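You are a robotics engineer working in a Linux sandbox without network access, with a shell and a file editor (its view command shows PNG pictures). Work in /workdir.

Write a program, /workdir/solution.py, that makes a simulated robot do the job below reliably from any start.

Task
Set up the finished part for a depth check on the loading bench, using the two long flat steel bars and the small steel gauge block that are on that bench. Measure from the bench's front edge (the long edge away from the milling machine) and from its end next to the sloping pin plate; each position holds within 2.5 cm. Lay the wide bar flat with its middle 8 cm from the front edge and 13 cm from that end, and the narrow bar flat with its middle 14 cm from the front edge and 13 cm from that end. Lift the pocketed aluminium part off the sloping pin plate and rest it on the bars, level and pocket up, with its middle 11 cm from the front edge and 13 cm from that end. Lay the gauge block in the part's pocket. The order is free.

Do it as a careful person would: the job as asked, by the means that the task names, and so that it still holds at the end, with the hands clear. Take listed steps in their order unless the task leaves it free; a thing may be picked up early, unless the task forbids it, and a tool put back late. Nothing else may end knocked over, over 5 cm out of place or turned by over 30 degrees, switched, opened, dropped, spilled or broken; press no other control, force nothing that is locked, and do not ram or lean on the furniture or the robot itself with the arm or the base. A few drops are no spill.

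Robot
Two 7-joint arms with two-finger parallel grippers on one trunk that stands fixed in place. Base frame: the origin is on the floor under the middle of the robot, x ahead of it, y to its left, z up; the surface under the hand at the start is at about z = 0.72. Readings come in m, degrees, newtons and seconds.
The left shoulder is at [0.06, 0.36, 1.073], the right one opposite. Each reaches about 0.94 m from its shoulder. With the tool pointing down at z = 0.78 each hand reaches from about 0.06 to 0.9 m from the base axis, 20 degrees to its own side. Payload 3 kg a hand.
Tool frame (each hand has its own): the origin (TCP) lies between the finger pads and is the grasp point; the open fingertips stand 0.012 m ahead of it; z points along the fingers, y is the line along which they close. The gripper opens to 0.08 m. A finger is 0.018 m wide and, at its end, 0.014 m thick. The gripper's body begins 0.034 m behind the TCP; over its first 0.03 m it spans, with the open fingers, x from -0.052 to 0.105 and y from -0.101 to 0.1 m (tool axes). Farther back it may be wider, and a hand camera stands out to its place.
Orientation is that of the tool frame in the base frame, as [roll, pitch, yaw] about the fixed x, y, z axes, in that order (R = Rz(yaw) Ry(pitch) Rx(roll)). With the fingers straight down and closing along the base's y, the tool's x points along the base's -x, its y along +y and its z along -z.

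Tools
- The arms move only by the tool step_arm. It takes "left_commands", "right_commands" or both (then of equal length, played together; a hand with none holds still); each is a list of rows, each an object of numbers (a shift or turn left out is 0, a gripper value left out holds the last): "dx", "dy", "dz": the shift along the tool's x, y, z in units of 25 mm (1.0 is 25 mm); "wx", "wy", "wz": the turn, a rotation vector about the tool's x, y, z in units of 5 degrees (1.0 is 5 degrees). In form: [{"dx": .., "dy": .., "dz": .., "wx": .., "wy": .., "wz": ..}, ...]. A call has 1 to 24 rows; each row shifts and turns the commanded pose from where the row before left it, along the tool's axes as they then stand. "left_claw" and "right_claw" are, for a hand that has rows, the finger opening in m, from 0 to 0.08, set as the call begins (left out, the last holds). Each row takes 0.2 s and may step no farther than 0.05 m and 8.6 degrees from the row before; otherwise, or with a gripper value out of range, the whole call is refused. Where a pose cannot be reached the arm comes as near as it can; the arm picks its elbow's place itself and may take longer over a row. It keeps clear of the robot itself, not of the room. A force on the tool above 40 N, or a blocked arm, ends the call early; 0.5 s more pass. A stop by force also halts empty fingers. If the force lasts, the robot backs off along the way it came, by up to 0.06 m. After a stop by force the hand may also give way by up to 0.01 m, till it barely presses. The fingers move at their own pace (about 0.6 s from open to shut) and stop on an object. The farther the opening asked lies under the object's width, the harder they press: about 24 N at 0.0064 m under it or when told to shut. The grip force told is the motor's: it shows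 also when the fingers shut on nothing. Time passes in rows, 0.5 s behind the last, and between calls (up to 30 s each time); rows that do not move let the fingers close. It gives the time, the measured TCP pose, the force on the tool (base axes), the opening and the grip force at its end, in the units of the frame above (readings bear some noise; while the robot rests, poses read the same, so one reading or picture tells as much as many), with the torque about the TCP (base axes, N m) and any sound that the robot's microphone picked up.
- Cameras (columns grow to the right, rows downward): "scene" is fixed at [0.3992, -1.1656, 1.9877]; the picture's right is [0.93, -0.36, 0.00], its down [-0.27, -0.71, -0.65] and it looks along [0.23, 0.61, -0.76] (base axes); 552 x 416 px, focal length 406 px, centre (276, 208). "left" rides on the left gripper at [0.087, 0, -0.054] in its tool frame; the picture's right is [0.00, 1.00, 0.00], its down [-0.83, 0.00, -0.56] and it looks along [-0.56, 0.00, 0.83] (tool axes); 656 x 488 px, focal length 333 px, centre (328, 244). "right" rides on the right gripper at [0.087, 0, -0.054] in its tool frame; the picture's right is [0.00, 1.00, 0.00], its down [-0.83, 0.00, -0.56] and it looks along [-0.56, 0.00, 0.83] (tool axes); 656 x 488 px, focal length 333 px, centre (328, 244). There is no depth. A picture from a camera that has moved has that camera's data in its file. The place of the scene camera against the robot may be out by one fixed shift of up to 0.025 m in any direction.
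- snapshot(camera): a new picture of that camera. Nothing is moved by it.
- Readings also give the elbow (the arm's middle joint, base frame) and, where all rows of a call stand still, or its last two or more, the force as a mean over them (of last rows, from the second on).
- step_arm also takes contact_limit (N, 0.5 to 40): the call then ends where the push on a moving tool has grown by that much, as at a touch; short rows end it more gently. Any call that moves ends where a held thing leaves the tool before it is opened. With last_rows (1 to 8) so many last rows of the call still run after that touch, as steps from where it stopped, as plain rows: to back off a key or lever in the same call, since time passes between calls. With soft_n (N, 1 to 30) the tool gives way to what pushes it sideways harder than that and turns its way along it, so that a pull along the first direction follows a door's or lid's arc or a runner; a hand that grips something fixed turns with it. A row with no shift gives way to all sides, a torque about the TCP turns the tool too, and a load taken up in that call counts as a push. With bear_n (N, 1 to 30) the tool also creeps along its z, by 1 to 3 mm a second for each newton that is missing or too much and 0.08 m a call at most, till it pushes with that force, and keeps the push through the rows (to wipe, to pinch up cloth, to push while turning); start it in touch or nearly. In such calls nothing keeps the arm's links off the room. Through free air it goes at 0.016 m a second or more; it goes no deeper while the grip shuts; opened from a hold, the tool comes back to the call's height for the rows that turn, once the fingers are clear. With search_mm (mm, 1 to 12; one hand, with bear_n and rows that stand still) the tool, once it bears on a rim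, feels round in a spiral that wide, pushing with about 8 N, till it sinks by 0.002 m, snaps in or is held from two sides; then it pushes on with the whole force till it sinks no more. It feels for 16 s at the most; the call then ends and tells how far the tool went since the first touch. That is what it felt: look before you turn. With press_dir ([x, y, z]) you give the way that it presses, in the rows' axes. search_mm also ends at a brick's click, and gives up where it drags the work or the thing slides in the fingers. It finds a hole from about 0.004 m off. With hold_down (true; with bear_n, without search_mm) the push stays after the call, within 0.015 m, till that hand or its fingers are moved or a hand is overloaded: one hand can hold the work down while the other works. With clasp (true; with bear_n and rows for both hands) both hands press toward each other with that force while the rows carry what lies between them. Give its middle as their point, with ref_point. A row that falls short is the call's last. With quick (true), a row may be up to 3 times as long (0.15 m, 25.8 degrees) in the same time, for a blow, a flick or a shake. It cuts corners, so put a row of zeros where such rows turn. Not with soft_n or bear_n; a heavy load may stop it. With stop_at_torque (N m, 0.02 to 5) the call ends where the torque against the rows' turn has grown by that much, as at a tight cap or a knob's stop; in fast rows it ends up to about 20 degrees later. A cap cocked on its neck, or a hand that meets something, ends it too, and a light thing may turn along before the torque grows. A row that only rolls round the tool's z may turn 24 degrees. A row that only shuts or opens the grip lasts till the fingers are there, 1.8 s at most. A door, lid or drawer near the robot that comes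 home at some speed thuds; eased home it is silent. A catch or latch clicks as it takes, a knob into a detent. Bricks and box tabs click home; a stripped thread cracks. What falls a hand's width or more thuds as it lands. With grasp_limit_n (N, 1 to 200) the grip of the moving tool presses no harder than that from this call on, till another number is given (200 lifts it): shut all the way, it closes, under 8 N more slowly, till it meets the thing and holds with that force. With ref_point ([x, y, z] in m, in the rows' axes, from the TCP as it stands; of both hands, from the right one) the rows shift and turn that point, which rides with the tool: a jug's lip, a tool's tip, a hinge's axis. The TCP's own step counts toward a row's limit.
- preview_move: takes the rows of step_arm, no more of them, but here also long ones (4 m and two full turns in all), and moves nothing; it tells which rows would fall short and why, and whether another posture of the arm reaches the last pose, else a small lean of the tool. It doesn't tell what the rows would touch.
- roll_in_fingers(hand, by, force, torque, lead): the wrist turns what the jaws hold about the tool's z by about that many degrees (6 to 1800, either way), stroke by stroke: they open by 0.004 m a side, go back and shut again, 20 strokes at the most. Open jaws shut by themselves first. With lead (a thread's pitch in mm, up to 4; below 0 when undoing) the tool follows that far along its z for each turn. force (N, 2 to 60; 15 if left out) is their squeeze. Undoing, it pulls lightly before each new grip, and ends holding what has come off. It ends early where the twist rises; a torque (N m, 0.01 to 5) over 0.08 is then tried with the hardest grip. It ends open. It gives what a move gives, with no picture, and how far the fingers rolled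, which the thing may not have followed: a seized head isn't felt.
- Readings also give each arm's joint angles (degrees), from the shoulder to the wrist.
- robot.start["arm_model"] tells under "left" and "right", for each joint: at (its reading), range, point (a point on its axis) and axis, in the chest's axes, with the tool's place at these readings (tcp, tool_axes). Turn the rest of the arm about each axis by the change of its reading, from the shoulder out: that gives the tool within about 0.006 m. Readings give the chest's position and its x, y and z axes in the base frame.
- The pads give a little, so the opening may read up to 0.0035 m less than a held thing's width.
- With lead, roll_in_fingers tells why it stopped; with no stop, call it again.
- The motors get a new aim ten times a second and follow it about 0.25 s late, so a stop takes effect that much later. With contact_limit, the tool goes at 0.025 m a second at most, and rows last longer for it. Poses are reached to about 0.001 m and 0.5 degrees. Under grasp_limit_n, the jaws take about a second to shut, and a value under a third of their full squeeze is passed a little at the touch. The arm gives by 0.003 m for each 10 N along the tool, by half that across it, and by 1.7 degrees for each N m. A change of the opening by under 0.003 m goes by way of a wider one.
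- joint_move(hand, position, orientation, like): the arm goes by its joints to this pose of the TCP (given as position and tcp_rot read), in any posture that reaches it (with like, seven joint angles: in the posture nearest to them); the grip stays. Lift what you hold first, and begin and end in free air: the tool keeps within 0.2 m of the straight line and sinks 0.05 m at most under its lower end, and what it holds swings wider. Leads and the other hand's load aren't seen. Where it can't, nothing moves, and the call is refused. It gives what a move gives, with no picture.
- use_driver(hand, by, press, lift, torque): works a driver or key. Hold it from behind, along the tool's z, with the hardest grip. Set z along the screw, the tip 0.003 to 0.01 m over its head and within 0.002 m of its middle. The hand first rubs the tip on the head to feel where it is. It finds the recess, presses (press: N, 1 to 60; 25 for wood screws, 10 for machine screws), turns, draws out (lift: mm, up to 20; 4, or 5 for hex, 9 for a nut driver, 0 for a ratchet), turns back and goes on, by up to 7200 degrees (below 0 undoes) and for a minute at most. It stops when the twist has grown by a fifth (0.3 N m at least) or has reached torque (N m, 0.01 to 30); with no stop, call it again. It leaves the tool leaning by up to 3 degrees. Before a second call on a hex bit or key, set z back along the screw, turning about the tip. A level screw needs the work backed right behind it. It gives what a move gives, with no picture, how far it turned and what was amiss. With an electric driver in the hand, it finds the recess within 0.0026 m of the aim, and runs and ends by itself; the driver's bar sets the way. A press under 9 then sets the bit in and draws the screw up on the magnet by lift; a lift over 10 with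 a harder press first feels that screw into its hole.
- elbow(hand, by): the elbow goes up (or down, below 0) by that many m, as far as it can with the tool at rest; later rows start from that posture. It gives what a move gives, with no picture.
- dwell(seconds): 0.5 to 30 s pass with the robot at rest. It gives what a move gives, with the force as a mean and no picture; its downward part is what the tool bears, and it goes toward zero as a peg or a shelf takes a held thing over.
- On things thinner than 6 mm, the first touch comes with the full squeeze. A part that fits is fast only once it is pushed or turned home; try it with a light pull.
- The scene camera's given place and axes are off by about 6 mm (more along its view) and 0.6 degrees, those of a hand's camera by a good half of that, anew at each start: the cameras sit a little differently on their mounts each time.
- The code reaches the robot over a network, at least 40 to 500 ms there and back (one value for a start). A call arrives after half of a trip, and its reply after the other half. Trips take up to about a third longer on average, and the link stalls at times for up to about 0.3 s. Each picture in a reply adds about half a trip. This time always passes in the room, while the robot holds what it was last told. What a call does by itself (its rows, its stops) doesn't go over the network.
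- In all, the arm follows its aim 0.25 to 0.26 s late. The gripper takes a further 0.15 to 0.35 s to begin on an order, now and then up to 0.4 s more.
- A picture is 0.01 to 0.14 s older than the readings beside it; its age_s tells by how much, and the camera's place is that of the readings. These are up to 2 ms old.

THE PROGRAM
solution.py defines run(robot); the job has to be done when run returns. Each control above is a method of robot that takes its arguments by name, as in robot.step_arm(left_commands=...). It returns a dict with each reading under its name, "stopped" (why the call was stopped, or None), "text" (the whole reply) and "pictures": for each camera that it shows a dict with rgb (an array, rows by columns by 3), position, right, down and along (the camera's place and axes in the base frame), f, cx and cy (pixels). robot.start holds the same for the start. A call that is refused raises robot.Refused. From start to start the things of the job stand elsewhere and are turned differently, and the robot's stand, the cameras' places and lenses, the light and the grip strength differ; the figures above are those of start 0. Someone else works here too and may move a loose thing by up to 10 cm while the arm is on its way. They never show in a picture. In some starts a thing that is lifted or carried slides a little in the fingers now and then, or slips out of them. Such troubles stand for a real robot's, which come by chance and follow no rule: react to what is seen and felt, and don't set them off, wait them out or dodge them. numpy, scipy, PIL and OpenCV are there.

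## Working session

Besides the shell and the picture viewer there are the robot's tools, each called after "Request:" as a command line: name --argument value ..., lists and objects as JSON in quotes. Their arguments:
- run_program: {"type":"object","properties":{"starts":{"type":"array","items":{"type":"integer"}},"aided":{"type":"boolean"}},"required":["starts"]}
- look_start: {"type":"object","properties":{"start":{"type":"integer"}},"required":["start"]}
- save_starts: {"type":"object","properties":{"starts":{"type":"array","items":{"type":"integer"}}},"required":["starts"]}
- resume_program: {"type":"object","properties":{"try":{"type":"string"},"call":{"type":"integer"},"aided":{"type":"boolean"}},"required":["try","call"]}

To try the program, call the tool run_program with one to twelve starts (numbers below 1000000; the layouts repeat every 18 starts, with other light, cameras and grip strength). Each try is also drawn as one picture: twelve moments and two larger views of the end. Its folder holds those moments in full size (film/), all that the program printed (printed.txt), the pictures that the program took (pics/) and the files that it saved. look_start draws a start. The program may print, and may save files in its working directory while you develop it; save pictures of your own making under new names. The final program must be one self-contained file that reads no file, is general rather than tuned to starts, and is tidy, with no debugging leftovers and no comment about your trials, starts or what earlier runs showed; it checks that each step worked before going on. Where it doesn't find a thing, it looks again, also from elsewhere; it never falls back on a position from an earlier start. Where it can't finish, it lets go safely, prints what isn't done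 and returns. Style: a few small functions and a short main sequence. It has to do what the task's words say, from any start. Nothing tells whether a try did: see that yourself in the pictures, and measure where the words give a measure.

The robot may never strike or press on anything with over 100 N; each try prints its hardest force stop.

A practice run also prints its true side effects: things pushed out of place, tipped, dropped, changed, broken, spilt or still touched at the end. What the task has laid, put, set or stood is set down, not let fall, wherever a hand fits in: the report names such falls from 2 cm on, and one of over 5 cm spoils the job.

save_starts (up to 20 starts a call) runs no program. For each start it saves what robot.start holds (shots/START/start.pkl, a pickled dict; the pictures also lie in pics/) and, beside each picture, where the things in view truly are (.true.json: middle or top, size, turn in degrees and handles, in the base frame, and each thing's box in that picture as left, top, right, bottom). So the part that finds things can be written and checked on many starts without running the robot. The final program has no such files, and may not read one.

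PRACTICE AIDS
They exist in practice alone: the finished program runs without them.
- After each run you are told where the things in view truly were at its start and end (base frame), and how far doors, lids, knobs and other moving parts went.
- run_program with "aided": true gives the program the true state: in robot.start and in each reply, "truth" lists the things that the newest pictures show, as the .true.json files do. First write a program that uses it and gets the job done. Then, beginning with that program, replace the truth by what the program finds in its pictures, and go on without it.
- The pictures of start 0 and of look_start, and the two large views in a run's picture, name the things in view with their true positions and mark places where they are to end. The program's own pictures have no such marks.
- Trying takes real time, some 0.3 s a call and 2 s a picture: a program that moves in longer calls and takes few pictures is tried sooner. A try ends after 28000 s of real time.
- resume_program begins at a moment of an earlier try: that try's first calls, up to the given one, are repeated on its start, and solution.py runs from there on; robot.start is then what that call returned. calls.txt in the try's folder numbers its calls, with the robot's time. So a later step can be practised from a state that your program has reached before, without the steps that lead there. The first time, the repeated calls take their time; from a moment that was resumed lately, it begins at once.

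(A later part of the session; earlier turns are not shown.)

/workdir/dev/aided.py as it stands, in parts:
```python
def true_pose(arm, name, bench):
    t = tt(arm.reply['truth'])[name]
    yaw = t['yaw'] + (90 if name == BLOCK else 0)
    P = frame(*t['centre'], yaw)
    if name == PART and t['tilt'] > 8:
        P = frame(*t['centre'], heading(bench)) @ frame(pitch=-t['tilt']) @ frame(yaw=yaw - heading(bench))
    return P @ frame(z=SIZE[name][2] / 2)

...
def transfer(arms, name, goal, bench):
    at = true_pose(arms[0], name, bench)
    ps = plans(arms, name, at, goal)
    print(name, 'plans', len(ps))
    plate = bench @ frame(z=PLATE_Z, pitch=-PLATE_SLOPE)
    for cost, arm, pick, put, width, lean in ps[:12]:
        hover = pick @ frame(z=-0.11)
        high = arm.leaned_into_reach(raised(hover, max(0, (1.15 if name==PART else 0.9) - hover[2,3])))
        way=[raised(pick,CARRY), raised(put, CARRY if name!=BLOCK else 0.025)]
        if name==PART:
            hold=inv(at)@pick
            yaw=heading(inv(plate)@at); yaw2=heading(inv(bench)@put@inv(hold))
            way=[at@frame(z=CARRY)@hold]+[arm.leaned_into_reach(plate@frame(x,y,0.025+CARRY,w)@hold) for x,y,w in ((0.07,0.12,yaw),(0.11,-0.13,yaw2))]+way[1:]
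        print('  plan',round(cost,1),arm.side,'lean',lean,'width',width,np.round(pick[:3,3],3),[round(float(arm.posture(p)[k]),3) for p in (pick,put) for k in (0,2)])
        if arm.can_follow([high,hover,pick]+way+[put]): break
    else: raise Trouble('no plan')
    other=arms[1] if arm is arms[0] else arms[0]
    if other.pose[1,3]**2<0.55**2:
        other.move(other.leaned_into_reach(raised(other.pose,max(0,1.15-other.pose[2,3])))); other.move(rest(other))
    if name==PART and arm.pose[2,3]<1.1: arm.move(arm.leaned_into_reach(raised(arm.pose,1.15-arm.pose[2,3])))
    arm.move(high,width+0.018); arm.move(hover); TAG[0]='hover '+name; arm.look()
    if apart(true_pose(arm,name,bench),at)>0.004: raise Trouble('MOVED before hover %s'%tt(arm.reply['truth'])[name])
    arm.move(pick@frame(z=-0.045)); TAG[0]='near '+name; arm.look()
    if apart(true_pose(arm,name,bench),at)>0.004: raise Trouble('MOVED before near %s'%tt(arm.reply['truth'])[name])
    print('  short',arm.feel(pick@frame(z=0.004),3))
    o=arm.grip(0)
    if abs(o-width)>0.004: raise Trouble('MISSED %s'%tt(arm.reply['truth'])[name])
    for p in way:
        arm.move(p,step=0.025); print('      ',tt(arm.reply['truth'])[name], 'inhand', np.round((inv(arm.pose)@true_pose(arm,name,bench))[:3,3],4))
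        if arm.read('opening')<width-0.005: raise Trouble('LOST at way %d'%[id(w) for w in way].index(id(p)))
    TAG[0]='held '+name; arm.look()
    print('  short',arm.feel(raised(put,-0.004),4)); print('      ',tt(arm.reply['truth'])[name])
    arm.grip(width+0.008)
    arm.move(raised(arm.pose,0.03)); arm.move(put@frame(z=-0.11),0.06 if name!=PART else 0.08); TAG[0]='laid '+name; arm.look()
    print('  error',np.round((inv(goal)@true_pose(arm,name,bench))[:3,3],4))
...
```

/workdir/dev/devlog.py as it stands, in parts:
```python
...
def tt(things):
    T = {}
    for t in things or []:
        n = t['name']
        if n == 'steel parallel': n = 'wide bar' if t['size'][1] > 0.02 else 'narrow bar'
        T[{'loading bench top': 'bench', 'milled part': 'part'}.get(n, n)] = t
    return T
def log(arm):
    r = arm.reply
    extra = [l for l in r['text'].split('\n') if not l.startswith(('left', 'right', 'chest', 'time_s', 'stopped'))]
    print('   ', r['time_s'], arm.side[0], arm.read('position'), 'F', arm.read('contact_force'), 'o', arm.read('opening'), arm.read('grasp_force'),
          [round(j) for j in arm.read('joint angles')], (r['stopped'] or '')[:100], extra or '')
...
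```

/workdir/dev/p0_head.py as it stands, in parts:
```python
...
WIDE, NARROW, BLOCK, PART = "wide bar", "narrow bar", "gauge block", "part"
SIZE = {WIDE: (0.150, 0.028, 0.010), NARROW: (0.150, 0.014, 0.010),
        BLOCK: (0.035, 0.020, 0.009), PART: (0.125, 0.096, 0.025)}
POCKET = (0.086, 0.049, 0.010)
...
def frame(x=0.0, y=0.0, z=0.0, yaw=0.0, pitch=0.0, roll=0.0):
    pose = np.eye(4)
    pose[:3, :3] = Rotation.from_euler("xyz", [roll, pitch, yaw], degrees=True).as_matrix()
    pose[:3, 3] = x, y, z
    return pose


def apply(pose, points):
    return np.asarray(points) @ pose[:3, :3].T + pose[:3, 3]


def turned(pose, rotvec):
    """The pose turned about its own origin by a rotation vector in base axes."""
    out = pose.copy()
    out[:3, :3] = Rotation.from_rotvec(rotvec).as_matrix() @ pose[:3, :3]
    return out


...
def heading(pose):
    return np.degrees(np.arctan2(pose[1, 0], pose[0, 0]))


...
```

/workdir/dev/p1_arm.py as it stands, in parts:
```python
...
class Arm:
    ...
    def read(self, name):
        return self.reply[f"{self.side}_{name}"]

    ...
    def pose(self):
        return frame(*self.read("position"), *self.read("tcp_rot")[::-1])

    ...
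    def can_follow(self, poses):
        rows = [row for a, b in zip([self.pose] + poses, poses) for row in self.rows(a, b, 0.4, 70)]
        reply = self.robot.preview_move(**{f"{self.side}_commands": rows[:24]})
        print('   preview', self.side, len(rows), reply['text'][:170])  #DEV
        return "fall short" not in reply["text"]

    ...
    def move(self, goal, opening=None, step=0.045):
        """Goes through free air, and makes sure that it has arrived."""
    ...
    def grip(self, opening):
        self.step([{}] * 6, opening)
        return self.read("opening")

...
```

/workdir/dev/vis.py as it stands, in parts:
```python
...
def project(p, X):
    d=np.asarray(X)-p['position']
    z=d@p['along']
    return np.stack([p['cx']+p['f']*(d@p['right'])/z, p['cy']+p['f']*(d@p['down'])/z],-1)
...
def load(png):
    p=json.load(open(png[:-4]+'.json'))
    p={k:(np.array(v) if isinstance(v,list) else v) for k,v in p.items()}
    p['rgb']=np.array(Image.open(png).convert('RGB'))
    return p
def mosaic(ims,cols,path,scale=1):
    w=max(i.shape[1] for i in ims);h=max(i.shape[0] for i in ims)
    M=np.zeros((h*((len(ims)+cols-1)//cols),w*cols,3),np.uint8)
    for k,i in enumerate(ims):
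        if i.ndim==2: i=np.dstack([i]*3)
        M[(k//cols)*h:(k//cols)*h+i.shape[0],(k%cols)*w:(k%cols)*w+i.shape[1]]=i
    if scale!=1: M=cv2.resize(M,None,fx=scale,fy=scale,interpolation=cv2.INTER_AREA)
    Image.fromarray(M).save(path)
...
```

```bash
cd /workdir; cat > dev/lg.sh <<'EOF'
#!/bin/bash
# lg.sh run pattern before after
grep -v picture runs/$1/log.txt | sed "s/'size'[^]]*], //; s/{'name': //; s/'foot_top_z.*}//; s/stopped in //" | grep -B$3 -A$4 -m${5:-1} "$2" | cut -c1-${W:-170}
EOF
chmod +x dev/lg.sh; dev/lg.sh 006_start17 'TROUBLE narrow bar the' 6 0 2; echo; W=260 dev/lg.sh 006_start3 'part plans' 0 4; echo;  W=260 dev/lg.sh 006_start3 'gauge block plans' 0 2; echo; dev/lg.sh 006_start1 'TROUBLE wide' 6 0;  grep -h 'plan ' runs/006_start{17,14,5,1,11}/log.txt | cut -c1-120; grep -h -c 'short:' runs/006*/log.txt
```

```text
    49.7 r [0.7144, -0.3913, 0.7323] F [-0.1, -0.4, 0.4] o 0.0319 0.2 [-14, 50, 11, 99, -16, 33, -83] row 14 (right hand): the force on the tool changed by as much as was
  short 0.004352011029397748
    51.9 r [0.7151, -0.3903, 0.7325] F [-0.7, 0.4, -0.5] o 0.0137 29.2 [-14, 50, 11, 99, -16, 33, -83]  
    53.1 r [0.7147, -0.3909, 0.7781] F [0.1, 0.1, 0.7] o 0.0142 0.1 [-14, 44, 13, 101, -15, 37, -83]  
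       'steel parallel', 'centre': [0.698, -0.392, 0.727], 'yaw': -97.0, 'tilt': 90,  inhand [0.001  0.0165 0.0462]
    54.3 r [0.7139, -0.3872, 0.7766] F [0.8, -0.5, -0.2] o 0.0 22.9 [-14, 44, 13, 101, -15, 37, -83] row 3 (right hand): the held thing left the tool; the commanded pose 
TROUBLE narrow bar the right arm stopped: row 3 (right hand): the he
--
    67.6 r [0.6978, -0.3936, 0.7323] F [-0.3, -0.3, 0.5] o 0.0322 0.0 [-14, 47, 11, 103, -15, 31, -77] row 15 (right hand): the force on the tool changed by as much as wa
  short 0.002808914381037595
    69.8 r [0.6978, -0.3936, 0.7324] F [0.8, 0.6, -0.1] o 0.01 29.3 [-14, 47, 11, 103, -15, 31, -77]  
    71.0 r [0.6975, -0.3904, 0.7784] F [-0.1, -0.3, -2.0] o 0.01 29.1 [-14, 42, 12, 105, -14, 35, -77]  
       'steel parallel', 'centre': [0.698, -0.389, 0.773], 'yaw': -97.0, 'tilt': 90,  inhand [-0.0015 -0.0003  0.0004]
    75.5 r [0.6632, -0.067, 0.7782] F [-0.2, 1.1, -0.6] o 0.0001 22.3 [12, 46, 15, 97, -17, 39, -52] row 20 (right hand): the held thing left the tool; the commanded pose
TROUBLE narrow bar the right arm stopped: row 20 (right hand): the h

part plans 120
  plan 14.6 left lean 0 width 0.0235 [0.708 0.245 0.951] [0.535, 97.374, 0.705, 131.133]
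   preview left 10 left hand would fall short: row 8, 9, 10 (row 8: the arm would meet the other arm; short by 0.086 m and 0.0 degrees; no clear posture reaches the last pose from here; it 
  plan 19.3 left lean 0 width 0.0235 [0.708 0.245 0.951] [0.535, -82.626, 0.705, -48.867]
   preview left 11 left hand would fall short: row 9, 10, 11 (row 9: the arm would meet the other arm; short by 0.056 m and 0.0 degrees; no clear posture reaches the last pose from here; it

gauge block plans 0
TROUBLE gauge block no plan
    111.5 r [0.7073, -0.2126, 1.0811] F [0.5, -0.6, -0.9] o 0.0796 0.1 [19, 20, -7, 90, 3, 70, -34]  

    18.6 r [0.5867, -0.292, 0.8995] F [-0.3, 0.4, -0.3] o 0.0459 0.0 [-5, 12, 13, 131, -5, 37, -79]  
    19.5 r [0.5863, -0.2908, 0.8418] F [-0.1, -0.5, 0.7] o 0.0459 0.1 [-4, 20, 11, 131, -8, 30, -77]  
    20.8 r [0.5874, -0.2911, 0.778] F [0.2, 0.6, 0.8] o 0.0459 0.1 [-2, 29, 9, 129, -11, 22, -75]  
    24.5 r [0.5874, -0.2906, 0.7323] F [0.4, 0.1, -0.1] o 0.0459 0.1 [-1, 36, 7, 127, -13, 18, -73] row 15 (right hand): the force on the tool changed by as much as was a
  short 0.0043370496884402605
    25.6 r [0.5874, -0.2908, 0.7325] F [0.4, 0.5, -0.4] o 0.0387 0.0 [-1, 36, 7, 127, -13, 18, -73] row 1 (right hand): the force on the tool passed its limit at 40 N (th
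TROUBLE wide bar MISSED 'steel parallel', 'centre': [0.587, -0.292, 
  plan 0.8 right lean 0 width 0.028 [ 0.601 -0.073  0.732] [0.541, 17.058, 0.597, 7.277]
  plan 2.8 right lean 0 width 0.014 [ 0.715 -0.391  0.732] [0.583, 47.719, 0.644, 10.206]
  plan 2.4 right lean 0 width 0.014 [ 0.698 -0.392  0.734] [0.566, 40.881, 0.644, 10.206]
  plan 0.9 right lean 0 width 0.014 [ 0.672 -0.172  0.734] [0.568, 19.93, 0.644, 10.206]
  plan 0.9 right lean 0 width 0.014 [ 0.673 -0.172  0.734] [0.569, 19.956, 0.644, 10.206]
  plan 2.2 right lean 0 width 0.0235 [0.398 0.373 0.969] [0.705, -23.582, 0.645, 10.488]
  plan 38.8 right lean 36 width 0.02 [ 0.914 -0.258  0.734] [0.709, 105.158, 0.546, 90.271]
  plan 22.2 right lean -8 width 0.028 [ 0.858 -0.285  0.736] [0.711, 41.341, 0.664, 13.819]
  plan 15.8 right lean 0 width 0.014 [ 0.726 -0.247  0.732] [0.603, 35.369, 0.708, 13.332]
  plan 7.0 left lean 0 width 0.0235 [0.498 0.373 0.969] [0.312, 133.078, 0.683, 159.004]
  plan 7.1 left lean 0 width 0.0235 [0.427 0.373 0.951] [0.239, 132.653, 0.618, 161.431]
  plan 10.1 right lean -8 width 0.0235 [0.427 0.373 0.952] [0.689, -19.757, 0.654, 13.566]
  plan 4.4 right lean 0 width 0.02 [ 0.726 -0.097  0.731] [0.642, 7.448, 0.698, -76.916]
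  plan 3.1 right lean 0 width 0.028 [ 0.609 -0.389  0.732] [0.481, 48.023, 0.56, 4.503]
  plan 1.8 right lean 0 width 0.014 [ 0.51  -0.253  0.732] [0.398, 31.628, 0.605, 7.797]
  plan 2.3 right lean 0 width 0.0235 [0.348 0.373 0.969] [0.689, -27.034, 0.605, 8.114]
  plan 1.8 right lean 0 width 0.02 [ 0.808 -0.212  0.731] [0.688, -79.191, 0.58, -83.94]
  plan 2.7 right lean 0 width 0.02 [ 0.76  -0.273  0.731] [0.632, -51.084, 0.58, -83.94]
  plan 2.2 right lean 0 width 0.028 [ 0.587 -0.291  0.732] [0.464, 37.554, 0.529, 8.149]
  plan 2.2 right lean 0 width 0.028 [ 0.587 -0.292  0.732] [0.463, 37.661, 0.529, 8.149]
  plan 2.4 right lean 0 width 0.014 [ 0.718 -0.325  0.732] [0.587, 41.965, 0.577, 11.327]
  plan 2.4 right lean 0 width 0.0235 [0.348 0.323 0.969] [0.642, -25.802, 0.577, 11.631]
  plan 4.0 right lean 0 width 0.02 [ 0.775 -0.129  0.731] [0.677, 34.107, 0.547, 99.8]
  plan 1.6 right lean 0 width 0.028 [ 0.645 -0.212  0.732] [0.533, 30.814, 0.569, 10.826]
  plan 2.0 right lean 0 width 0.014 [ 0.691 -0.29   0.732] [0.563, 38.68, 0.618, 13.621]
  plan 2.2 right lean 0 width 0.0235 [0.398 0.323 0.969] [0.659, -22.156, 0.618, 13.889]
  plan 39.5 right lean 30 width 0.035 [ 0.912 -0.291  0.734] [0.711, 162.592, 0.528, 96.815]
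  plan 11.1 right lean 8 width 0.02 [ 0.848 -0.271  0.733] [0.709, 63.591, 0.568, 100.936]
0
0
2
0
48
0
```

```bash
cd /workdir; python3 - <<'EOF'
s=open('dev/aided.py').read()
s=s.replace("    o=arm.grip(0)\n","    arm.move(arm.pose@frame(z=-0.001))\n    o=arm.grip(0)\n")
a=s.index("    other=arms[1]"); b=s.index("    if name==PART and arm.pose")
blk=s[a:b]; s=s[:a]+s[b:]
s=s.replace("        if arm.can_follow(", ''.join('    '+l+'\n' for l in blk.splitlines())+"        if arm.can_follow(")
s=s.replace("    at = true_pose(arms[0], name, bench)\n","    at = true_pose(arms[0], name, bench)\n    if tt(arms[0].reply['truth'])[name]['tilt']>40: return\n")
open('dev/aided.py','w').write(s)
EOF
cat dev/p0_head.py dev/devlog.py dev/p1_arm.py dev/aided.py > solution.py
```

```text
(no output)
```

Request:
run_program --starts '[21,20,22,24,25,26,27,28,30,31,33,34]' --aided true

```text
start 21: the program ran to its end; ended at 253 s after 132 calls; force stops 0; side effects: part was dropped, not set down; milled part was let fall 5 cm into its place; picture: runs/007_start21/film.png
truly, at the start (base frame, m): steel parallel middle [0.595, -0.61, 0.725], turned -135.0 degrees; loading bench top top [0.523, -0.693, 0.72], turned -135.0 degrees; steel parallel middle [0.4, -0.569, 0.725], turned -135.0 degrees; milled part middle [0.735, 0.218, 0.946], turned -135.0 degrees; gauge block middle [0.771, -0.631, 0.724], turned 48.0 degrees
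truly, at the end (base frame, m): steel parallel middle [0.666, -0.169, 0.725], turned -135.0 degrees; loading bench top top [0.523, -0.693, 0.72], turned -135.0 degrees; steel parallel middle [0.707, -0.214, 0.725], turned -135.0 degrees; milled part middle [0.712, 0.198, 0.945], turned -118.0 degrees; gauge block middle [0.771, -0.631, 0.724], turned 48.0 degrees; wiping cloth middle [0.726, -0.483, 0.73], turned -132.0 degrees
truly, parts that move: digital scale tare button slides from 0 (shut) to 2 (open) mm: -0 at the start, -0 to -0 on the way, -0 at the end; gauge slider slides from 0 (shut) to 90 (open) mm: 1.5 at the start, 1.5 to 1.5 on the way, 1.5 at the end
TROUBLE part the left arm stopped: stopped in row 10 (left hand): the hel
TROUBLE now [-0.146  0.165  0.225] -118.0 14
TROUBLE part the left arm stopped: stopped in row 3 (left hand): the held
TROUBLE now [-0.147  0.164  0.225] -118.0 14
TROUBLE part the left arm stopped: stopped in row 3 (left hand): the held
TROUBLE now [-0.147  0.164  0.225] -118.0 14
TROUBLE part the left arm stopped: stopped in row 3 (left hand): the held
TROUBLE now [-0.146  0.164  0.225] -118.0 14
TROUBLE gauge block no plan
TROUBLE now [ 0.482 -0.381  0.004] 48.0 0
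TROUBLE gauge block no plan
TROUBLE now [ 0.482 -0.381  0.004] 48.0 0
TROUBLE gauge block no plan
TROUBLE gauge block no plan

start 20: the program ran to its end; ended at 177 s after 96 calls; force stops 0; side effects: none; picture: runs/007_start20/film.png
truly, at the start (base frame, m): steel parallel middle [0.806, -0.069, 0.725], turned -90.0 degrees; loading bench top top [0.96, -0.42, 0.72], turned -90.0 degrees; steel parallel middle [0.792, -0.374, 0.725], turned -90.0 degrees; milled part middle [0.466, 0.373, 0.946], turned -90.0 degrees; gauge block middle [0.722, -0.382, 0.724], turned -96.0 degrees
truly, at the end (base frame, m): steel parallel middle [0.69, 0.052, 0.725], turned -90.0 degrees; loading bench top top [0.96, -0.42, 0.72], turned -90.0 degrees; steel parallel middle [0.751, 0.049, 0.725], turned -90.0 degrees; milled part middle [0.72, 0.053, 0.742], turned -90.0 degrees; gauge block middle [0.721, 0.053, 0.749], turned -90.0 degrees; wiping cloth middle [0.955, -0.073, 0.73], turned -87.0 degrees
truly, parts that move: digital scale tare button slides from 0 (shut) to 2 (open) mm: -0 at the start, -0 to -0 on the way, -0 at the end; gauge slider slides from 0 (shut) to 90 (open) mm: 1.5 at the start, 1.5 to 1.5 on the way, 1.5 at the end

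start 22: the program ran to its end; ended at 191 s after 103 calls; force stops 1, the hardest at 40 N; side effects: none; picture: runs/007_start22/film.png
truly, at the start (base frame, m): steel parallel middle [0.626, -0.315, 0.725], turned -90.0 degrees; loading bench top top [0.91, -0.47, 0.72], turned -90.0 degrees; steel parallel middle [0.717, -0.2, 0.725], turned -90.0 degrees; milled part middle [0.416, 0.323, 0.946], turned -90.0 degrees; gauge block middle [0.698, -0.371, 0.724], turned -172.0 degrees
truly, at the end (base frame, m): steel parallel middle [0.64, 0.001, 0.725], turned -90.0 degrees; loading bench top top [0.91, -0.47, 0.72], turned -90.0 degrees; steel parallel middle [0.701, 0.002, 0.725], turned -90.0 degrees; milled part middle [0.67, 0.001, 0.742], turned -90.0 degrees; gauge block middle [0.67, 0.001, 0.749], turned -90.0 degrees; wiping cloth middle [0.905, -0.189, 0.73], turned -87.0 degrees
truly, parts that move: digital scale tare button slides from 0 (shut) to 2 (open) mm: -0 at the start, -0 to -0 on the way, -0 at the end
TROUBLE gauge block MISSED {'name': 'gauge block', 'centre': [0.67, -0.292, 0.72
TROUBLE now [ 0.11  -0.422  0.004] -171.0 0

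start 24: the program ran to its end; ended at 163 s after 90 calls; force stops 0; side effects: none; picture: runs/007_start24/film.png
truly, at the start (base frame, m): steel parallel middle [0.685, -0.46, 0.725], turned -90.0 degrees; loading bench top top [0.81, -0.47, 0.72], turned -90.0 degrees; steel parallel middle [0.564, -0.206, 0.725], turned -90.0 degrees; milled part middle [0.316, 0.323, 0.946], turned -90.0 degrees; gauge block middle [0.596, -0.36, 0.724], turned -139.0 degrees
truly, at the end (base frame, m): steel parallel middle [0.54, -0.002, 0.725], turned -90.0 degrees; loading bench top top [0.81, -0.47, 0.72], turned -90.0 degrees; steel parallel middle [0.6, 0.0, 0.725], turned -90.0 degrees; milled part middle [0.572, 0.0, 0.742], turned -90.0 degrees; gauge block middle [0.573, -0.001, 0.749], turned -90.0 degrees; wiping cloth middle [0.805, -0.07, 0.73], turned -87.0 degrees
truly, parts that move: digital scale tare button slides from 0 (shut) to 2 (open) mm: -0 at the start, -0 to -0 on the way, -0 at the end

start 25: the program ran to its end; ended at 303 s after 183 calls; force stops 0; side effects: part was dropped, not set down; milled part was let fall 11 cm into its place; picture: runs/007_start25/film.png
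truly, at the start (base frame, m): steel parallel middle [0.475, -0.179, 0.725], turned -90.0 degrees; loading bench top top [0.81, -0.47, 0.72], turned -90.0 degrees; steel parallel middle [0.671, -0.415, 0.725], turned -90.0 degrees; milled part middle [0.316, 0.323, 0.946], turned -90.0 degrees; gauge block middle [0.724, -0.381, 0.724], turned -90.0 degrees
truly, at the end (base frame, m): steel parallel middle [0.542, -0.001, 0.725], turned -90.0 degrees; loading bench top top [0.81, -0.47, 0.72], turned -90.0 degrees; steel parallel middle [0.591, 0.01, 0.725], turned -97.0 degrees; milled part middle [0.621, 0.019, 0.74], turned -103.0 degrees; gauge block middle [0.622, 0.017, 0.746], turned -103.0 degrees; wiping cloth middle [0.805, -0.124, 0.73], turned -87.0 degrees
truly, parts that move: digital scale tare button slides from 0 (shut) to 2 (open) mm: -0 at the start, -0 to -0 on the way, -0 at the end; gauge slider slides from 0 (shut) to 90 (open) mm: 1.5 at the start, 1.5 to 1.5 on the way, 1.5 at the end
TROUBLE narrow bar MOVED before near {'name': 'steel parallel', 'centre': [0.66
TROUBLE now [ 0.205 -0.453  0.005] -90.0 0
TROUBLE narrow bar LOST at way 0
TROUBLE now [ 0.188 -0.453  0.005] -87.0 0
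TROUBLE part the right arm stopped: stopped in row 14 (right hand): the h
TROUBLE now [ 0.182 -0.131  0.019] -104.0 7
TROUBLE part the right arm stopped: stopped in row 3 (right hand): the he
TROUBLE now [ 0.173 -0.124  0.019] -104.0 7
TROUBLE part the right arm stopped: stopped in row 3 (right hand): the he
TROUBLE now [ 0.173 -0.119  0.019] -104.0 7
TROUBLE part the right arm stopped: stopped in row 3 (right hand): the he
TROUBLE now [ 0.161 -0.111  0.02 ] -103.0 8
TROUBLE gauge block the right arm stopped: stopped in row 19 (right hand): the h
TROUBLE now [ 0.206 -0.293  0.004] -97.0 0

start 26: the program ran to its end; ended at 141 s after 99 calls; force stops 1, the hardest at 40 N; side effects: none; picture: runs/007_start26/film.png
truly, at the start (base frame, m): steel parallel middle [0.591, -0.064, 0.725], turned -90.0 degrees; loading bench top top [0.81, -0.47, 0.72], turned -90.0 degrees; steel parallel middle [0.516, -0.329, 0.725], turned -90.0 degrees; milled part middle [0.316, 0.323, 0.946], turned -90.0 degrees; gauge block middle [0.64, -0.107, 0.724], turned -53.0 degrees
truly, at the end (base frame, m): steel parallel middle [0.54, -0.001, 0.725], turned -91.0 degrees; loading bench top top [0.81, -0.47, 0.72], turned -90.0 degrees; steel parallel middle [0.6, 0.0, 0.725], turned -90.0 degrees; milled part middle [0.57, 0.002, 0.742], turned -90.0 degrees; gauge block middle [0.57, 0.002, 0.749], turned -90.0 degrees; wiping cloth middle [0.805, -0.051, 0.73], turned -87.0 degrees
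truly, parts that move: digital scale tare button slides from 0 (shut) to 2 (open) mm: -0 at the start, -0 to -0 on the way, -0 at the end
TROUBLE wide bar MOVED before near {'name': 'steel parallel', 'centre': [0.58
TROUBLE now [ 0.123 -0.271  0.005] -90.0 0

start 27: the program ran to its end; ended at 201 s after 105 calls; force stops 0; side effects: none; picture: runs/007_start27/film.png
truly, at the start (base frame, m): steel parallel middle [0.5, -0.158, 0.725], turned -90.0 degrees; loading bench top top [0.81, -0.47, 0.72], turned -90.0 degrees; steel parallel middle [0.642, -0.181, 0.725], turned -90.0 degrees; milled part middle [0.316, 0.323, 0.946], turned -90.0 degrees; gauge block middle [0.593, -0.437, 0.724], turned 19.0 degrees
truly, at the end (base frame, m): steel parallel middle [0.541, -0.001, 0.725], turned -90.0 degrees; loading bench top top [0.81, -0.47, 0.72], turned -90.0 degrees; steel parallel middle [0.601, -0.002, 0.725], turned -90.0 degrees; milled part middle [0.57, 0.0, 0.742], turned -90.0 degrees; gauge block middle [0.57, 0.0, 0.749], turned 90.0 degrees; wiping cloth middle [0.805, -0.197, 0.73], turned -87.0 degrees
truly, parts that move: digital scale tare button slides from 0 (shut) to 2 (open) mm: -0 at the start, -0 to -0 on the way, -0 at the end
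TROUBLE gauge block the right arm stopped: stopped in row 13 (right hand): the h
TROUBLE now [ 0.128 -0.491  0.004] 32.0 0

start 28: the program ran to its end; ended at 206 s after 136 calls; force stops 1, the hardest at 40 N; side effects: none; picture: runs/007_start28/film.png
truly, at the start (base frame, m): steel parallel middle [0.473, -0.293, 0.725], turned -90.0 degrees; loading bench top top [0.81, -0.47, 0.72], turned -90.0 degrees; steel parallel middle [0.658, 0.01, 0.725], turned -90.0 degrees; milled part middle [0.316, 0.323, 0.946], turned -90.0 degrees; gauge block middle [0.828, -0.234, 0.724], turned -77.0 degrees
truly, at the end (base frame, m): steel parallel middle [0.54, 0.001, 0.725], turned -90.0 degrees; loading bench top top [0.81, -0.47, 0.72], turned -90.0 degrees; steel parallel middle [0.601, -0.001, 0.725], turned -90.0 degrees; milled part middle [0.571, 0.001, 0.742], turned -90.0 degrees; gauge block middle [0.57, 0.001, 0.749], turned -91.0 degrees; wiping cloth middle [0.805, 0.011, 0.73], turned -87.0 degrees
truly, parts that move: digital scale tare button slides from 0 (shut) to 2 (open) mm: -0 at the start, -0 to -0 on the way, -0 at the end; gauge slider slides from 0 (shut) to 90 (open) mm: 1.5 at the start, 1.5 to 1.5 on the way, 1.5 at the end
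TROUBLE wide bar the right arm stopped: stopped in row 13 (right hand): the h
TROUBLE now [ 0.036 -0.33   0.005] -90.0 0
TROUBLE gauge block the right arm stopped: stopped in row 11 (right hand): the h
TROUBLE now [ 0.337 -0.334  0.004] -76.0 0
TROUBLE gauge block the right arm stopped: stopped in row 12 (right hand): the h
TROUBLE now [ 0.29  -0.291  0.004] -77.0 0

start 30: the program ran to its end; ended at 170 s after 89 calls; force stops 0; side effects: none; picture: runs/007_start30/film.png
truly, at the start (base frame, m): steel parallel middle [0.641, -0.252, 0.725], turned -90.0 degrees; loading bench top top [0.86, -0.42, 0.72], turned -90.0 degrees; steel parallel middle [0.553, -0.328, 0.725], turned -90.0 degrees; milled part middle [0.366, 0.373, 0.946], turned -90.0 degrees; gauge block middle [0.71, -0.23, 0.724], turned -20.0 degrees
truly, at the end (base frame, m): steel parallel middle [0.59, 0.05, 0.725], turned -90.0 degrees; loading bench top top [0.86, -0.42, 0.72], turned -90.0 degrees; steel parallel middle [0.65, 0.05, 0.725], turned -90.0 degrees; milled part middle [0.62, 0.05, 0.742], turned -90.0 degrees; gauge block middle [0.621, 0.05, 0.749], turned 90.0 degrees; wiping cloth middle [0.855, -0.003, 0.73], turned -87.0 degrees
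truly, parts that move: digital scale tare button slides from 0 (shut) to 2 (open) mm: -0 at the start, -0 to -0 on the way, -0 at the end

start 31: the program ran to its end; ended at 186 s after 118 calls; force stops 0; side effects: none; picture: runs/007_start31/film.png
truly, at the start (base frame, m): steel parallel middle [0.603, -0.528, 0.725], turned -90.0 degrees; loading bench top top [0.81, -0.42, 0.72], turned -90.0 degrees; steel parallel middle [0.543, -0.121, 0.725], turned -90.0 degrees; milled part middle [0.316, 0.373, 0.946], turned -90.0 degrees; gauge block middle [0.873, -0.31, 0.724], turned 55.0 degrees
truly, at the end (base frame, m): steel parallel middle [0.541, 0.052, 0.725], turned -90.0 degrees; loading bench top top [0.81, -0.42, 0.72], turned -90.0 degrees; steel parallel middle [0.601, 0.05, 0.725], turned -90.0 degrees; milled part middle [0.57, 0.05, 0.742], turned -90.0 degrees; gauge block middle [0.572, 0.05, 0.749], turned 90.0 degrees; wiping cloth middle [0.805, -0.125, 0.73], turned -87.0 degrees
truly, parts that move: digital scale tare button slides from 0 (shut) to 2 (open) mm: -0 at the start, -0 to -0 on the way, -0 at the end; gauge slider slides from 0 (shut) to 90 (open) mm: 1.5 at the start, 1.5 to 1.5 on the way, 1.5 at the end
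TROUBLE wide bar MOVED before near {'name': 'steel parallel', 'centre': [0.65
TROUBLE now [ 0.211 -0.663  0.005] -92.0 0
TROUBLE narrow bar the right arm stopped: stopped in row 11 (right hand): the h
TROUBLE now [ 0.105 -0.236  0.005] -90.0 0

start 33: the program ran to its end; ended at 315 s after 181 calls; force stops 7, the hardest at 61 N; side effects: part was dropped, not set down; milled part was let fall 16 cm into its place; picture: runs/007_start33/film.png
truly, at the start (base frame, m): steel parallel middle [0.576, -0.412, 0.725], turned -90.0 degrees; loading bench top top [0.86, -0.32, 0.72], turned -90.0 degrees; steel parallel middle [0.688, -0.368, 0.725], turned -90.0 degrees; milled part middle [0.366, 0.473, 0.946], turned -90.0 degrees; gauge block middle [0.858, -0.267, 0.724], turned 30.0 degrees
truly, at the end (base frame, m): steel parallel middle [0.592, 0.15, 0.725], turned -90.0 degrees; loading bench top top [0.86, -0.32, 0.72], turned -90.0 degrees; steel parallel middle [0.651, 0.15, 0.725], turned -90.0 degrees; milled part middle [0.628, 0.262, 0.736], turned -90.0 degrees; gauge block middle [0.622, 0.259, 0.744], turned 97.0 degrees; wiping cloth middle [0.855, -0.044, 0.73], turned -87.0 degrees
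truly, parts that move: digital scale tare button slides from 0 (shut) to 2 (open) mm: -0 at the start, -0 to -0 on the way, -0 at the end; first stand drawer slides from 0 (shut) to 340 (open) mm: 0 at the start, 0 to 0 on the way, 0 at the end; second stand drawer slides from 0 (shut) to 340 (open) mm: 0 at the start, 0 to 0 on the way, 0 at the end; gauge slider slides from 0 (shut) to 90 (open) mm: 1.5 at the start, 1.5 to 1.5 on the way, 1.5 at the end
TROUBLE narrow bar MOVED before near {'name': 'steel parallel', 'centre': [0.67
TROUBLE now [ 0.162 -0.706  0.005] -91.0 0
TROUBLE part the left arm stopped: stopped in row 17 (left hand): the hel
TROUBLE now [ 0.127 -0.137  0.022] -97.0 0
TROUBLE part the left arm stopped: stopped in row 13 (left hand): the for
TROUBLE now [ 0.116 -0.072  0.022] -47.0 0
TROUBLE part the right arm stopped: stopped in row 8 (right hand): the fo
TROUBLE now [ 0.121 -0.033  0.019] -84.0 11
TROUBLE part the left arm stopped: stopped in row 8 (left hand): the forc
TROUBLE now [ 0.121 -0.033  0.019] -84.0 11
TROUBLE gauge block the right arm stopped: stopped in row 8 (right hand): the fo
TROUBLE now [ 0.143 -0.068  0.042] 94.0 10
TROUBLE gauge block the left arm stopped: stopped in row 17 (left hand): the for
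TROUBLE now [ 0.112 -0.021  0.024] 97.0 10
TROUBLE gauge block the left arm stopped: stopped in row 5 (left hand): the forc
TROUBLE now [ 0.112 -0.021  0.024] 97.0 10
TROUBLE gauge block the left arm stopped: stopped in row 4 (left hand): the forc
TROUBLE now [ 0.112 -0.021  0.024] 97.0 10

start 34: the program ran to its end; ended at 176 s after 94 calls; force stops 0; side effects: none; picture: runs/007_start34/film.png
truly, at the start (base frame, m): steel parallel middle [0.703, -0.18, 0.725], turned -90.0 degrees; loading bench top top [0.91, -0.37, 0.72], turned -90.0 degrees; steel parallel middle [0.653, -0.255, 0.725], turned -90.0 degrees; milled part middle [0.416, 0.423, 0.946], turned -90.0 degrees; gauge block middle [0.752, -0.402, 0.724], turned 90.0 degrees
truly, at the end (base frame, m): steel parallel middle [0.639, 0.102, 0.725], turned -90.0 degrees; loading bench top top [0.91, -0.37, 0.72], turned -90.0 degrees; steel parallel middle [0.7, 0.101, 0.725], turned -90.0 degrees; milled part middle [0.67, 0.097, 0.742], turned -90.0 degrees; gauge block middle [0.672, 0.097, 0.749], turned 90.0 degrees; wiping cloth middle [0.905, -0.084, 0.73], turned -87.0 degrees
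truly, parts that move: digital scale tare button slides from 0 (shut) to 2 (open) mm: -0 at the start, -0 to -0 on the way, -0 at the end
```

```bash
cd /workdir; W=150 dev/lg.sh 007_start21 'TROUBLE part' 7 0 2 | cut -c3-; echo; W=150 dev/lg.sh 007_start25 'TROUBLE part' 10 0 1| cut -c3-; W=150 dev/lg.sh 007_start25 'TROUBLE part' 5 0 2 | tail -6| cut -c3-; echo; W=150 dev/lg.sh 007_start33 'TROUBLE part' 10 0 1| cut -c3-; for s in 22 26 28; do echo $s; W=150 dev/lg.sh 007_start$s 'passed its' 3 0 1 | cut -c3-; done
```

```text
  121.8 l [0.7073, 0.2461, 0.951] F [0.8, 0.7, -0.4] o 0.042 0.0 [3, 22, 6, 111, 10, 36, 46] row 15 (left hand): the force on the tool changed by as
short 0.00399326921016149
  123.0 l [0.7072, 0.2459, 0.9521] F [0.7, 0.2, 0.6] o 0.042 0.0 [3, 22, 6, 111, 10, 36, 46]  
  125.7 l [0.7073, 0.2456, 0.9523] F [-2.2, 0.6, 0.5] o 0.0241 22.5 [3, 22, 6, 111, 10, 36, 46]  
  127.2 l [0.6997, 0.2537, 0.9944] F [0.0, -0.1, -6.0] o 0.0241 22.8 [3, 17, 6, 111, 10, 42, 46]  
     'milled part', 'centre': [0.726, 0.226, 0.987], 'yaw': -135.0, 'tilt': 13,  inhand [ 0.001  -0.0355  0.0036]
  130.3 l [0.7634, 0.1198, 1.0321] F [-0.3, -0.5, -0.5] o 0.0 17.8 [12, 30, 6, 85, 5, 52, 60] row 10 (left hand): the held thing left the tool; the 
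OUBLE part the left arm stopped: row 10 (left hand): the hel

  144.4 l [0.6618, 0.2371, 1.0582] F [-0.1, -0.6, -0.1] o 0.0419 0.1 [8, 7, 2, 116, 11, 47, 65]  
  146.9 l [0.6706, 0.2257, 0.9936] F [-0.9, 1.2, 0.9] o 0.0419 0.1 [8, 13, 3, 117, 11, 39, 66]  
  151.1 l [0.6784, 0.2189, 0.9581] F [-0.3, 0.3, -0.2] o 0.0419 0.0 [9, 17, 3, 116, 12, 35, 65] row 12 (left hand): the force on the tool changed by
short 0.011544188178431653
  152.3 l [0.6784, 0.2189, 0.9592] F [0.3, 0.5, -0.3] o 0.0419 0.1 [9, 17, 3, 116, 11, 35, 65]  
  155.0 l [0.6783, 0.2189, 0.9591] F [-0.2, 0.5, 0.2] o 0.0237 23.5 [9, 17, 3, 116, 11, 35, 65]  
  156.5 l [0.6754, 0.2221, 0.9743] F [-0.4, 0.5, 0.7] o 0.0003 17.4 [9, 15, 3, 117, 11, 36, 65] row 3 (left hand): the held thing left the tool; the
OUBLE part the left arm stopped: row 3 (left hand): the held

short 0.0044752690151976865
  126.3 r [0.3489, 0.3233, 0.9701] F [0.1, -0.3, -0.1] o 0.0416 0.1 [54, 40, 21, 79, -30, 61, -6]  
  128.7 r [0.3475, 0.3236, 0.9701] F [-3.7, 1.1, -0.4] o 0.0241 22.4 [54, 40, 21, 79, -30, 62, -5]  
  130.1 r [0.3369, 0.323, 1.0112] F [0.3, -0.3, -6.4] o 0.0241 22.2 [55, 36, 22, 78, -29, 66, -6]  
     'milled part', 'centre': [0.306, 0.323, 0.987], 'yaw': -90.0, 'tilt': 15,  inhand [-0.0001  0.0361  0.0033]
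  133.7 r [0.5478, 0.2502, 1.064] F [0.0, -0.4, -5.9] o 0.0241 22.1 [42, 43, 19, 60, -25, 72, -27]  
     'milled part', 'centre': [0.517, 0.25, 1.04], 'yaw': -90.0, 'tilt': 14,  inhand [0.0004 0.0357 0.0035]
  137.7 r [0.5844, 0.0005, 1.0772] F [-0.1, -0.6, -6.6] o 0.0241 22.1 [19, 10, 18, 109, -15, 52, -45]  
     'milled part', 'centre': [0.553, 0.0, 1.053], 'yaw': -90.0, 'tilt': 14,  inhand [0.0005 0.0363 0.0035]
  141.2 r [0.6017, -0.0006, 0.8569] F [1.2, -0.3, -1.3] o 0.0001 17.2 [19, 34, 16, 106, -16, 40, -46] row 14 (right hand): the held thing left the t
OUBLE part the right arm stopped: row 14 (right hand): the h
  160.8 r [0.6771, -0.0099, 0.7538] F [0.9, 0.3, -0.5] o 0.0419 0.0 [19, 55, 12, 84, -15, 43, -38] row 15 (right hand): the force on the tool change
short 0.004302597752924747
  161.9 r [0.6767, -0.0114, 0.7547] F [0.2, -0.3, -0.6] o 0.0419 0.2 [19, 55, 12, 84, -15, 42, -38]  
  164.2 r [0.6772, -0.0112, 0.756] F [0.4, -1.1, 5.7] o 0.0241 21.8 [19, 55, 13, 84, -15, 43, -39]  
  165.8 r [0.6761, -0.0078, 0.7942] F [-0.6, -0.7, -0.3] o 0.0 16.0 [19, 50, 13, 86, -15, 45, -38] row 3 (right hand): the held thing left the tool;
OUBLE part the right arm stopped: row 3 (right hand): the he

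short 0.004362178528540652
  109.0 l [0.3965, 0.4744, 0.9699] F [0.2, 0.1, -0.1] o 0.0419 0.1 [-23, -31, 5, 170, 15, 29, 59]  
  111.3 l [0.3962, 0.4743, 0.9699] F [-1.0, 0.0, 0.8] o 0.0238 31.6 [-23, -31, 5, 170, 15, 29, 59]  
  112.6 l [0.3869, 0.4723, 1.0118] F [-0.3, -0.5, -6.8] o 0.0238 32.3 [-25, -40, 5, 168, 13, 39, 60]  
     'milled part', 'centre': [0.356, 0.471, 0.987], 'yaw': -90.0, 'tilt': 15,  inhand [0.0013 0.0362 0.004 ]
  116.0 l [0.5973, 0.4019, 1.0646] F [0.6, -0.2, -6.8] o 0.0238 32.4 [-24, -8, 19, 132, 5, 42, 82]  
     'milled part', 'centre': [0.566, 0.401, 1.04], 'yaw': -90.0, 'tilt': 15,  inhand [0.001  0.0365 0.004 ]
  119.8 l [0.6352, 0.1498, 1.0758] F [-0.3, -0.9, -7.1] o 0.0238 31.7 [-11, 6, 32, 116, -11, 47, 118]  
     'milled part', 'centre': [0.605, 0.148, 1.051], 'yaw': -90.0, 'tilt': 15,  inhand [0.0017 0.0355 0.0045]
  124.3 l [0.6587, 0.1489, 0.808] F [0.3, 0.2, 0.0] o 0.0001 22.1 [21, 36, -1, 108, 2, 36, 108] row 17 (left hand): the held thing left the tool; th
OUBLE part the left arm stopped: row 17 (left hand): the hel
22
  23.6 r [0.6264, -0.3155, 0.8997] F [0.9, -0.7, -0.1] o 0.0462 0.1 [-9, 18, 14, 123, -7, 40, -81]  
  24.8 r [0.6267, -0.3148, 0.842] F [-0.6, -0.2, 0.6] o 0.0462 0.1 [-8, 25, 12, 123, -9, 33, -80]  
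  26.8 r [0.626, -0.3145, 0.7771] F [0.8, 0.6, 0.2] o 0.0462 0.2 [-6, 33, 10, 122, -12, 26, -77]  
  30.9 r [0.6257, -0.3152, 0.7324] F [-0.1, -0.4, 1.2] o 0.0462 0.1 [-5, 39, 8, 119, -14, 22, -76] row 14 (right hand): the force on the tool passed
26
  113.3 r [0.6412, -0.1064, 0.8996] F [-0.3, 0.1, 0.4] o 0.0377 0.1 [15, 27, 9, 108, -5, 45, -10]  
  114.3 r [0.6409, -0.1063, 0.8412] F [-0.6, -0.8, 0.3] o 0.0377 0.0 [16, 33, 8, 108, -7, 39, -9]  
  115.6 r [0.6377, -0.1068, 0.7766] F [-0.7, -0.7, -0.2] o 0.0377 0.0 [17, 40, 7, 107, -8, 33, -8]  
  118.9 r [0.641, -0.1088, 0.7324] F [1.0, -0.4, 0.0] o 0.0377 0.1 [17, 46, 6, 104, -9, 30, -8] row 14 (right hand): the force on the tool passed it
28
  41.7 r [0.4952, -0.2007, 0.9007] F [-0.7, 0.8, -0.4] o 0.0458 0.1 [16, 3, 5, 144, 0, 33, -70]  
  42.8 r [0.4961, -0.1997, 0.8416] F [-1.1, -0.1, 0.2] o 0.0458 0.2 [16, 12, 4, 144, -2, 24, -68]  
  44.3 r [0.4959, -0.1991, 0.7764] F [-0.5, -0.9, -0.6] o 0.0458 0.0 [16, 23, 4, 142, -4, 15, -67]  
  48.0 r [0.496, -0.2012, 0.7324] F [-0.3, 0.1, 0.5] o 0.0458 0.0 [16, 30, 2, 140, -6, 10, -66] row 14 (right hand): the force on the tool passed it
```

```bash
cd /workdir; cat > dev/p2_see.py <<'EOF'
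# ---------------------------------------------------------------- seeing

def project(picture, points):
    """Columns and rows of points in a picture, with pixel centres at whole numbers."""
    rays = points - picture["position"]
    scale = picture["f"] / np.maximum(rays @ picture["along"], 1e-3)
    return np.stack([rays @ picture["right"] * scale + picture["cx"] - 0.5,
                     rays @ picture["down"] * scale + picture["cy"] - 0.5], -1).astype(np.float32)


def sample(image, pixels):
    return cv2.remap(image, pixels, None, cv2.INTER_LINEAR)


def unhidden(picture):
    """1 where the hand's own fingers do not cover the picture."""
    mask = np.ones(picture["rgb"].shape[:2], np.float32)
    for side in (-1, 1):
        finger = [(x, side * (picture["opening"] / 2 + y), z) for x in (-0.013, 0.013)
                  for y, z in ((-0.003, 0.014), (0.017, 0.014), (-0.003, -0.014), (0.005, -0.06), (0.05, -0.06))]
        hull = cv2.convexHull(project(picture, apply(picture["tool"], finger)).astype(np.int32))
        cv2.fillConvexPoly(mask, hull, 0)
    return mask


def overhead(picture, plane, half, pitch):
    """The picture as seen square on to a plane: log colours, where they are valid, and their x, y."""
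    grid = np.mgrid[-half[0]:half[0]:pitch, -half[1]:half[1]:pitch].transpose(1, 2, 0)
    pixels = project(picture, apply(plane, np.dstack([grid, np.zeros(grid.shape[:2])])))
    shrink = pitch * picture["f"] / norm(plane[:3, 3] - picture["position"])
    colours = cv2.GaussianBlur(np.log(picture["rgb"] + np.float32(10)), (0, 0), max(0.3, 0.4 * shrink))
    valid = cv2.erode(sample(unhidden(picture), pixels), np.ones((7, 7))) > 0.99
    return sample(colours, pixels), valid, grid


def slopes(colours, blur=0.8):
    """Gradient of the brightness as complex numbers: along the first axis, plus i times along the second."""
    first, second = np.gradient(cv2.GaussianBlur(colours.mean(2), (0, 0), blur))
    return first + 1j * second


def edges(colours, valid):
    """Edges of any contrast and sign: size up to 1, angle twice that of the edge's normal."""
    slope = slopes(colours)
    grain = max(0.006, 3 * np.median(abs(slope[valid]))) if valid.any() else 1
    return valid * slope ** 2 / (cv2.dilate(abs(slope), np.ones((3, 3))) ** 2 + grain ** 2)


def soften(field, blur):
    return cv2.GaussianBlur(np.dstack([field.real, field.imag]).astype(np.float32), (0, 0), blur)


def outline(size, count=12):
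    """Points and normals on the straight edges of a top face, side by side."""
    boxes = [(*size[:2], 0.012), (*POCKET[:2], 0.008)] if size == SIZE[PART] else [(*size[:2], 0.001)]
    points, normals = [], []
    for (length, width, corner), axis, sign in product(boxes, (0, 1), (-1, 1)):
        half = np.array([length, width, 0]) / 2
        normal, along = sign * np.eye(3)[axis], np.eye(3)[1 - axis]
        points.append(half * normal + np.linspace(-1, 1, count)[:, None] * along * (half - corner))
        normals.append([normal] * count)
    return np.array(points), np.array(normals)


def agreement(sides):
    """One score from those of an outline's sides (first axis), led by the weaker ones."""
    return np.sqrt(np.maximum(sides, 0) + 0.01).mean(0) ** 2


def search(picture, plane, half, size, count):
    """The likeliest poses of a top face that lies in the plane."""
    pitch = max(0.001, 0.8 * norm(plane[:3, 3] - picture["position"]) / picture["f"])
    colours, valid, grid = overhead(picture, plane, np.add(half, size[0] / 2), pitch)
    field = soften(edges(colours, valid), 1.0)
    points, normals = outline(size, 8)
    pad, (rows, columns) = int(size[0] / pitch), valid.shape
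    best, best_yaw = np.zeros((2, rows, columns))
    for yaw in np.arange(0, 180, 3 if size[0] > 0.05 else 9):
        aligned = np.pad(field @ np.float32([np.cos(np.radians(2 * yaw)), np.sin(np.radians(2 * yaw))]), pad)
        shifts = np.rint(apply(frame(yaw=yaw), points) / pitch).astype(int) + pad
        score = agreement(np.array([sum(aligned[i:i + rows, j:j + columns] for i, j, _ in side) / len(side)
                                    * (1 if normal[0, 0] else -1) for side, normal in zip(shifts, normals)]))
        best_yaw[score > best] = yaw
        best = np.maximum(best, score)
    best *= (best == ndimage.maximum_filter(best, 7)) & (abs(grid) < half).all(2)
    peaks = zip(*np.unravel_index(np.argsort(-best, None)[:count], best.shape))
    return [plane @ frame(*grid[peak], 0, best_yaw[peak]) for peak in peaks]


def fit(picture, pose, size, spread):
    """Lays an outline on the picture's edges. spread: how far off x, y, z (m) and the turns (degrees) may be."""
    if "edges" not in picture:
        field = edges(np.log(picture["rgb"] + np.float32(10)), unhidden(picture) > 0)
        picture["edges"] = {blur: soften(field, blur) for blur in (0.7, 1.5, 3, 6)}
    points, normals = outline(size)
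    ends = np.stack([points, points + 0.001 * np.cross(normals, (0, 0, 1))]).reshape(-1, 3)

    def scores(tries, blur):
        turns = Rotation.from_rotvec(tries[:, 3:], degrees=True).as_matrix()
        pixels = project(picture, apply(pose, ends @ turns.transpose(0, 2, 1) + tries[:, None, :3]))
        here, ahead = np.split(pixels, 2, axis=1)
        direction = np.exp(2j * np.arctan2(*(ahead - here).transpose(2, 0, 1)))
        match = -(sample(picture["edges"][blur], here) @ (1, 1j) * direction.conj()).real
        return agreement(match.reshape(len(tries), len(points), -1).mean(2).T)

    random, mean, scatter = np.random.default_rng(0), np.zeros(6), np.diag(spread)
    blurred = max(spread[:3]) * picture["f"] / norm(pose[:3, 3] - picture["position"]) / 2
    for blur in np.repeat([b for b in (6, 3, 1.5, 0.7) if b <= max(blurred, 1.5)], 5):
        tries = mean + random.normal(size=(250, len(scatter))) @ scatter
        elite = tries[np.argsort(-scores(tries, blur))[:30]]
        scatter, mean = (elite - mean) / np.sqrt(len(elite)), elite.mean(0)
    return scores(mean[None], 0.7)[0], pose @ turned(frame(*mean[:3]), np.radians(mean[3:]))


EOF
cat > dev/data.py <<'EOF'
import sys,glob,pickle,time; sys.path.insert(0,'/workdir/dev')
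from vis import mosaic
for f in ('p0_head','p1_arm','p2_see'): exec(open(f'/workdir/dev/{f}.py').read())
def tt(things):
    T = {}
    for t in things or []:
        n = t['name']
        if n == 'steel parallel': n = 'wide bar' if t['size'][1] > 0.02 else 'narrow bar'
        T[{'loading bench top': 'bench', 'milled part': 'part'}.get(n, n)] = t
    return T
def rec(f):
    d=pickle.load(open(f,'rb')); p=d['pic']; p['rgb']=cv2.imdecode(p.pop('png'),1); d['T']=T=tt(d['truth']); d['f']=f
    if 'bench' in T: d['bench']=frame(*T['bench']['top'],T['bench']['yaw']+90)@frame(-0.35,0.6)
    return d
def tpose(d,name):
    t=d['T'][name]; yaw=t['yaw']+(90 if name==BLOCK else 0); P=frame(*t['centre'],yaw); b=d['bench']
    if name==PART and t['tilt']>12: P=frame(*t['centre'],heading(b))@frame(pitch=-t['tilt'])@frame(yaw=yaw-heading(b))
    return P@frame(z=SIZE[name][2]/2)
def recs(tags,pat='00[5-7]*'):
    for f in sorted(glob.glob(f'/workdir/runs/{pat}/k*.pkl')):
        if pickle.load(open(f,'rb'))['tag'].startswith(tags): yield rec(f)
def draw(p,pose,size,img=None,col=(255,0,0)):
    img=p['rgb'].copy() if img is None else img
    for u in project(p,apply(pose,outline(size)[0].reshape(-1,3))):
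        if abs(u).max()<5000: cv2.circle(img,(int(round(u[0])),int(round(u[1]))),1,col,-1)
    return img
EOF
cat > dev/t1.py <<'EOF'
exec(open('/workdir/dev/data.py').read())
ims=[]
R=list(recs(('',),'007_start26'))
for d in [R[i] for i in (0,2,5,6,len(R)-9,len(R)-6,len(R)-4,len(R)-3,len(R)-2)]:
    p=d['pic']; im=(p['rgb']*(0.6+0.4*unhidden(p))[...,None]).astype(np.uint8)
    cv2.putText(im,d['tag'],(5,20),0,0.6,(255,255,0)); ims.append(im)
mosaic(ims,3,'/workdir/v/a.png',0.85)
EOF
python3 dev/t1.py
```

```text
(no output)
```

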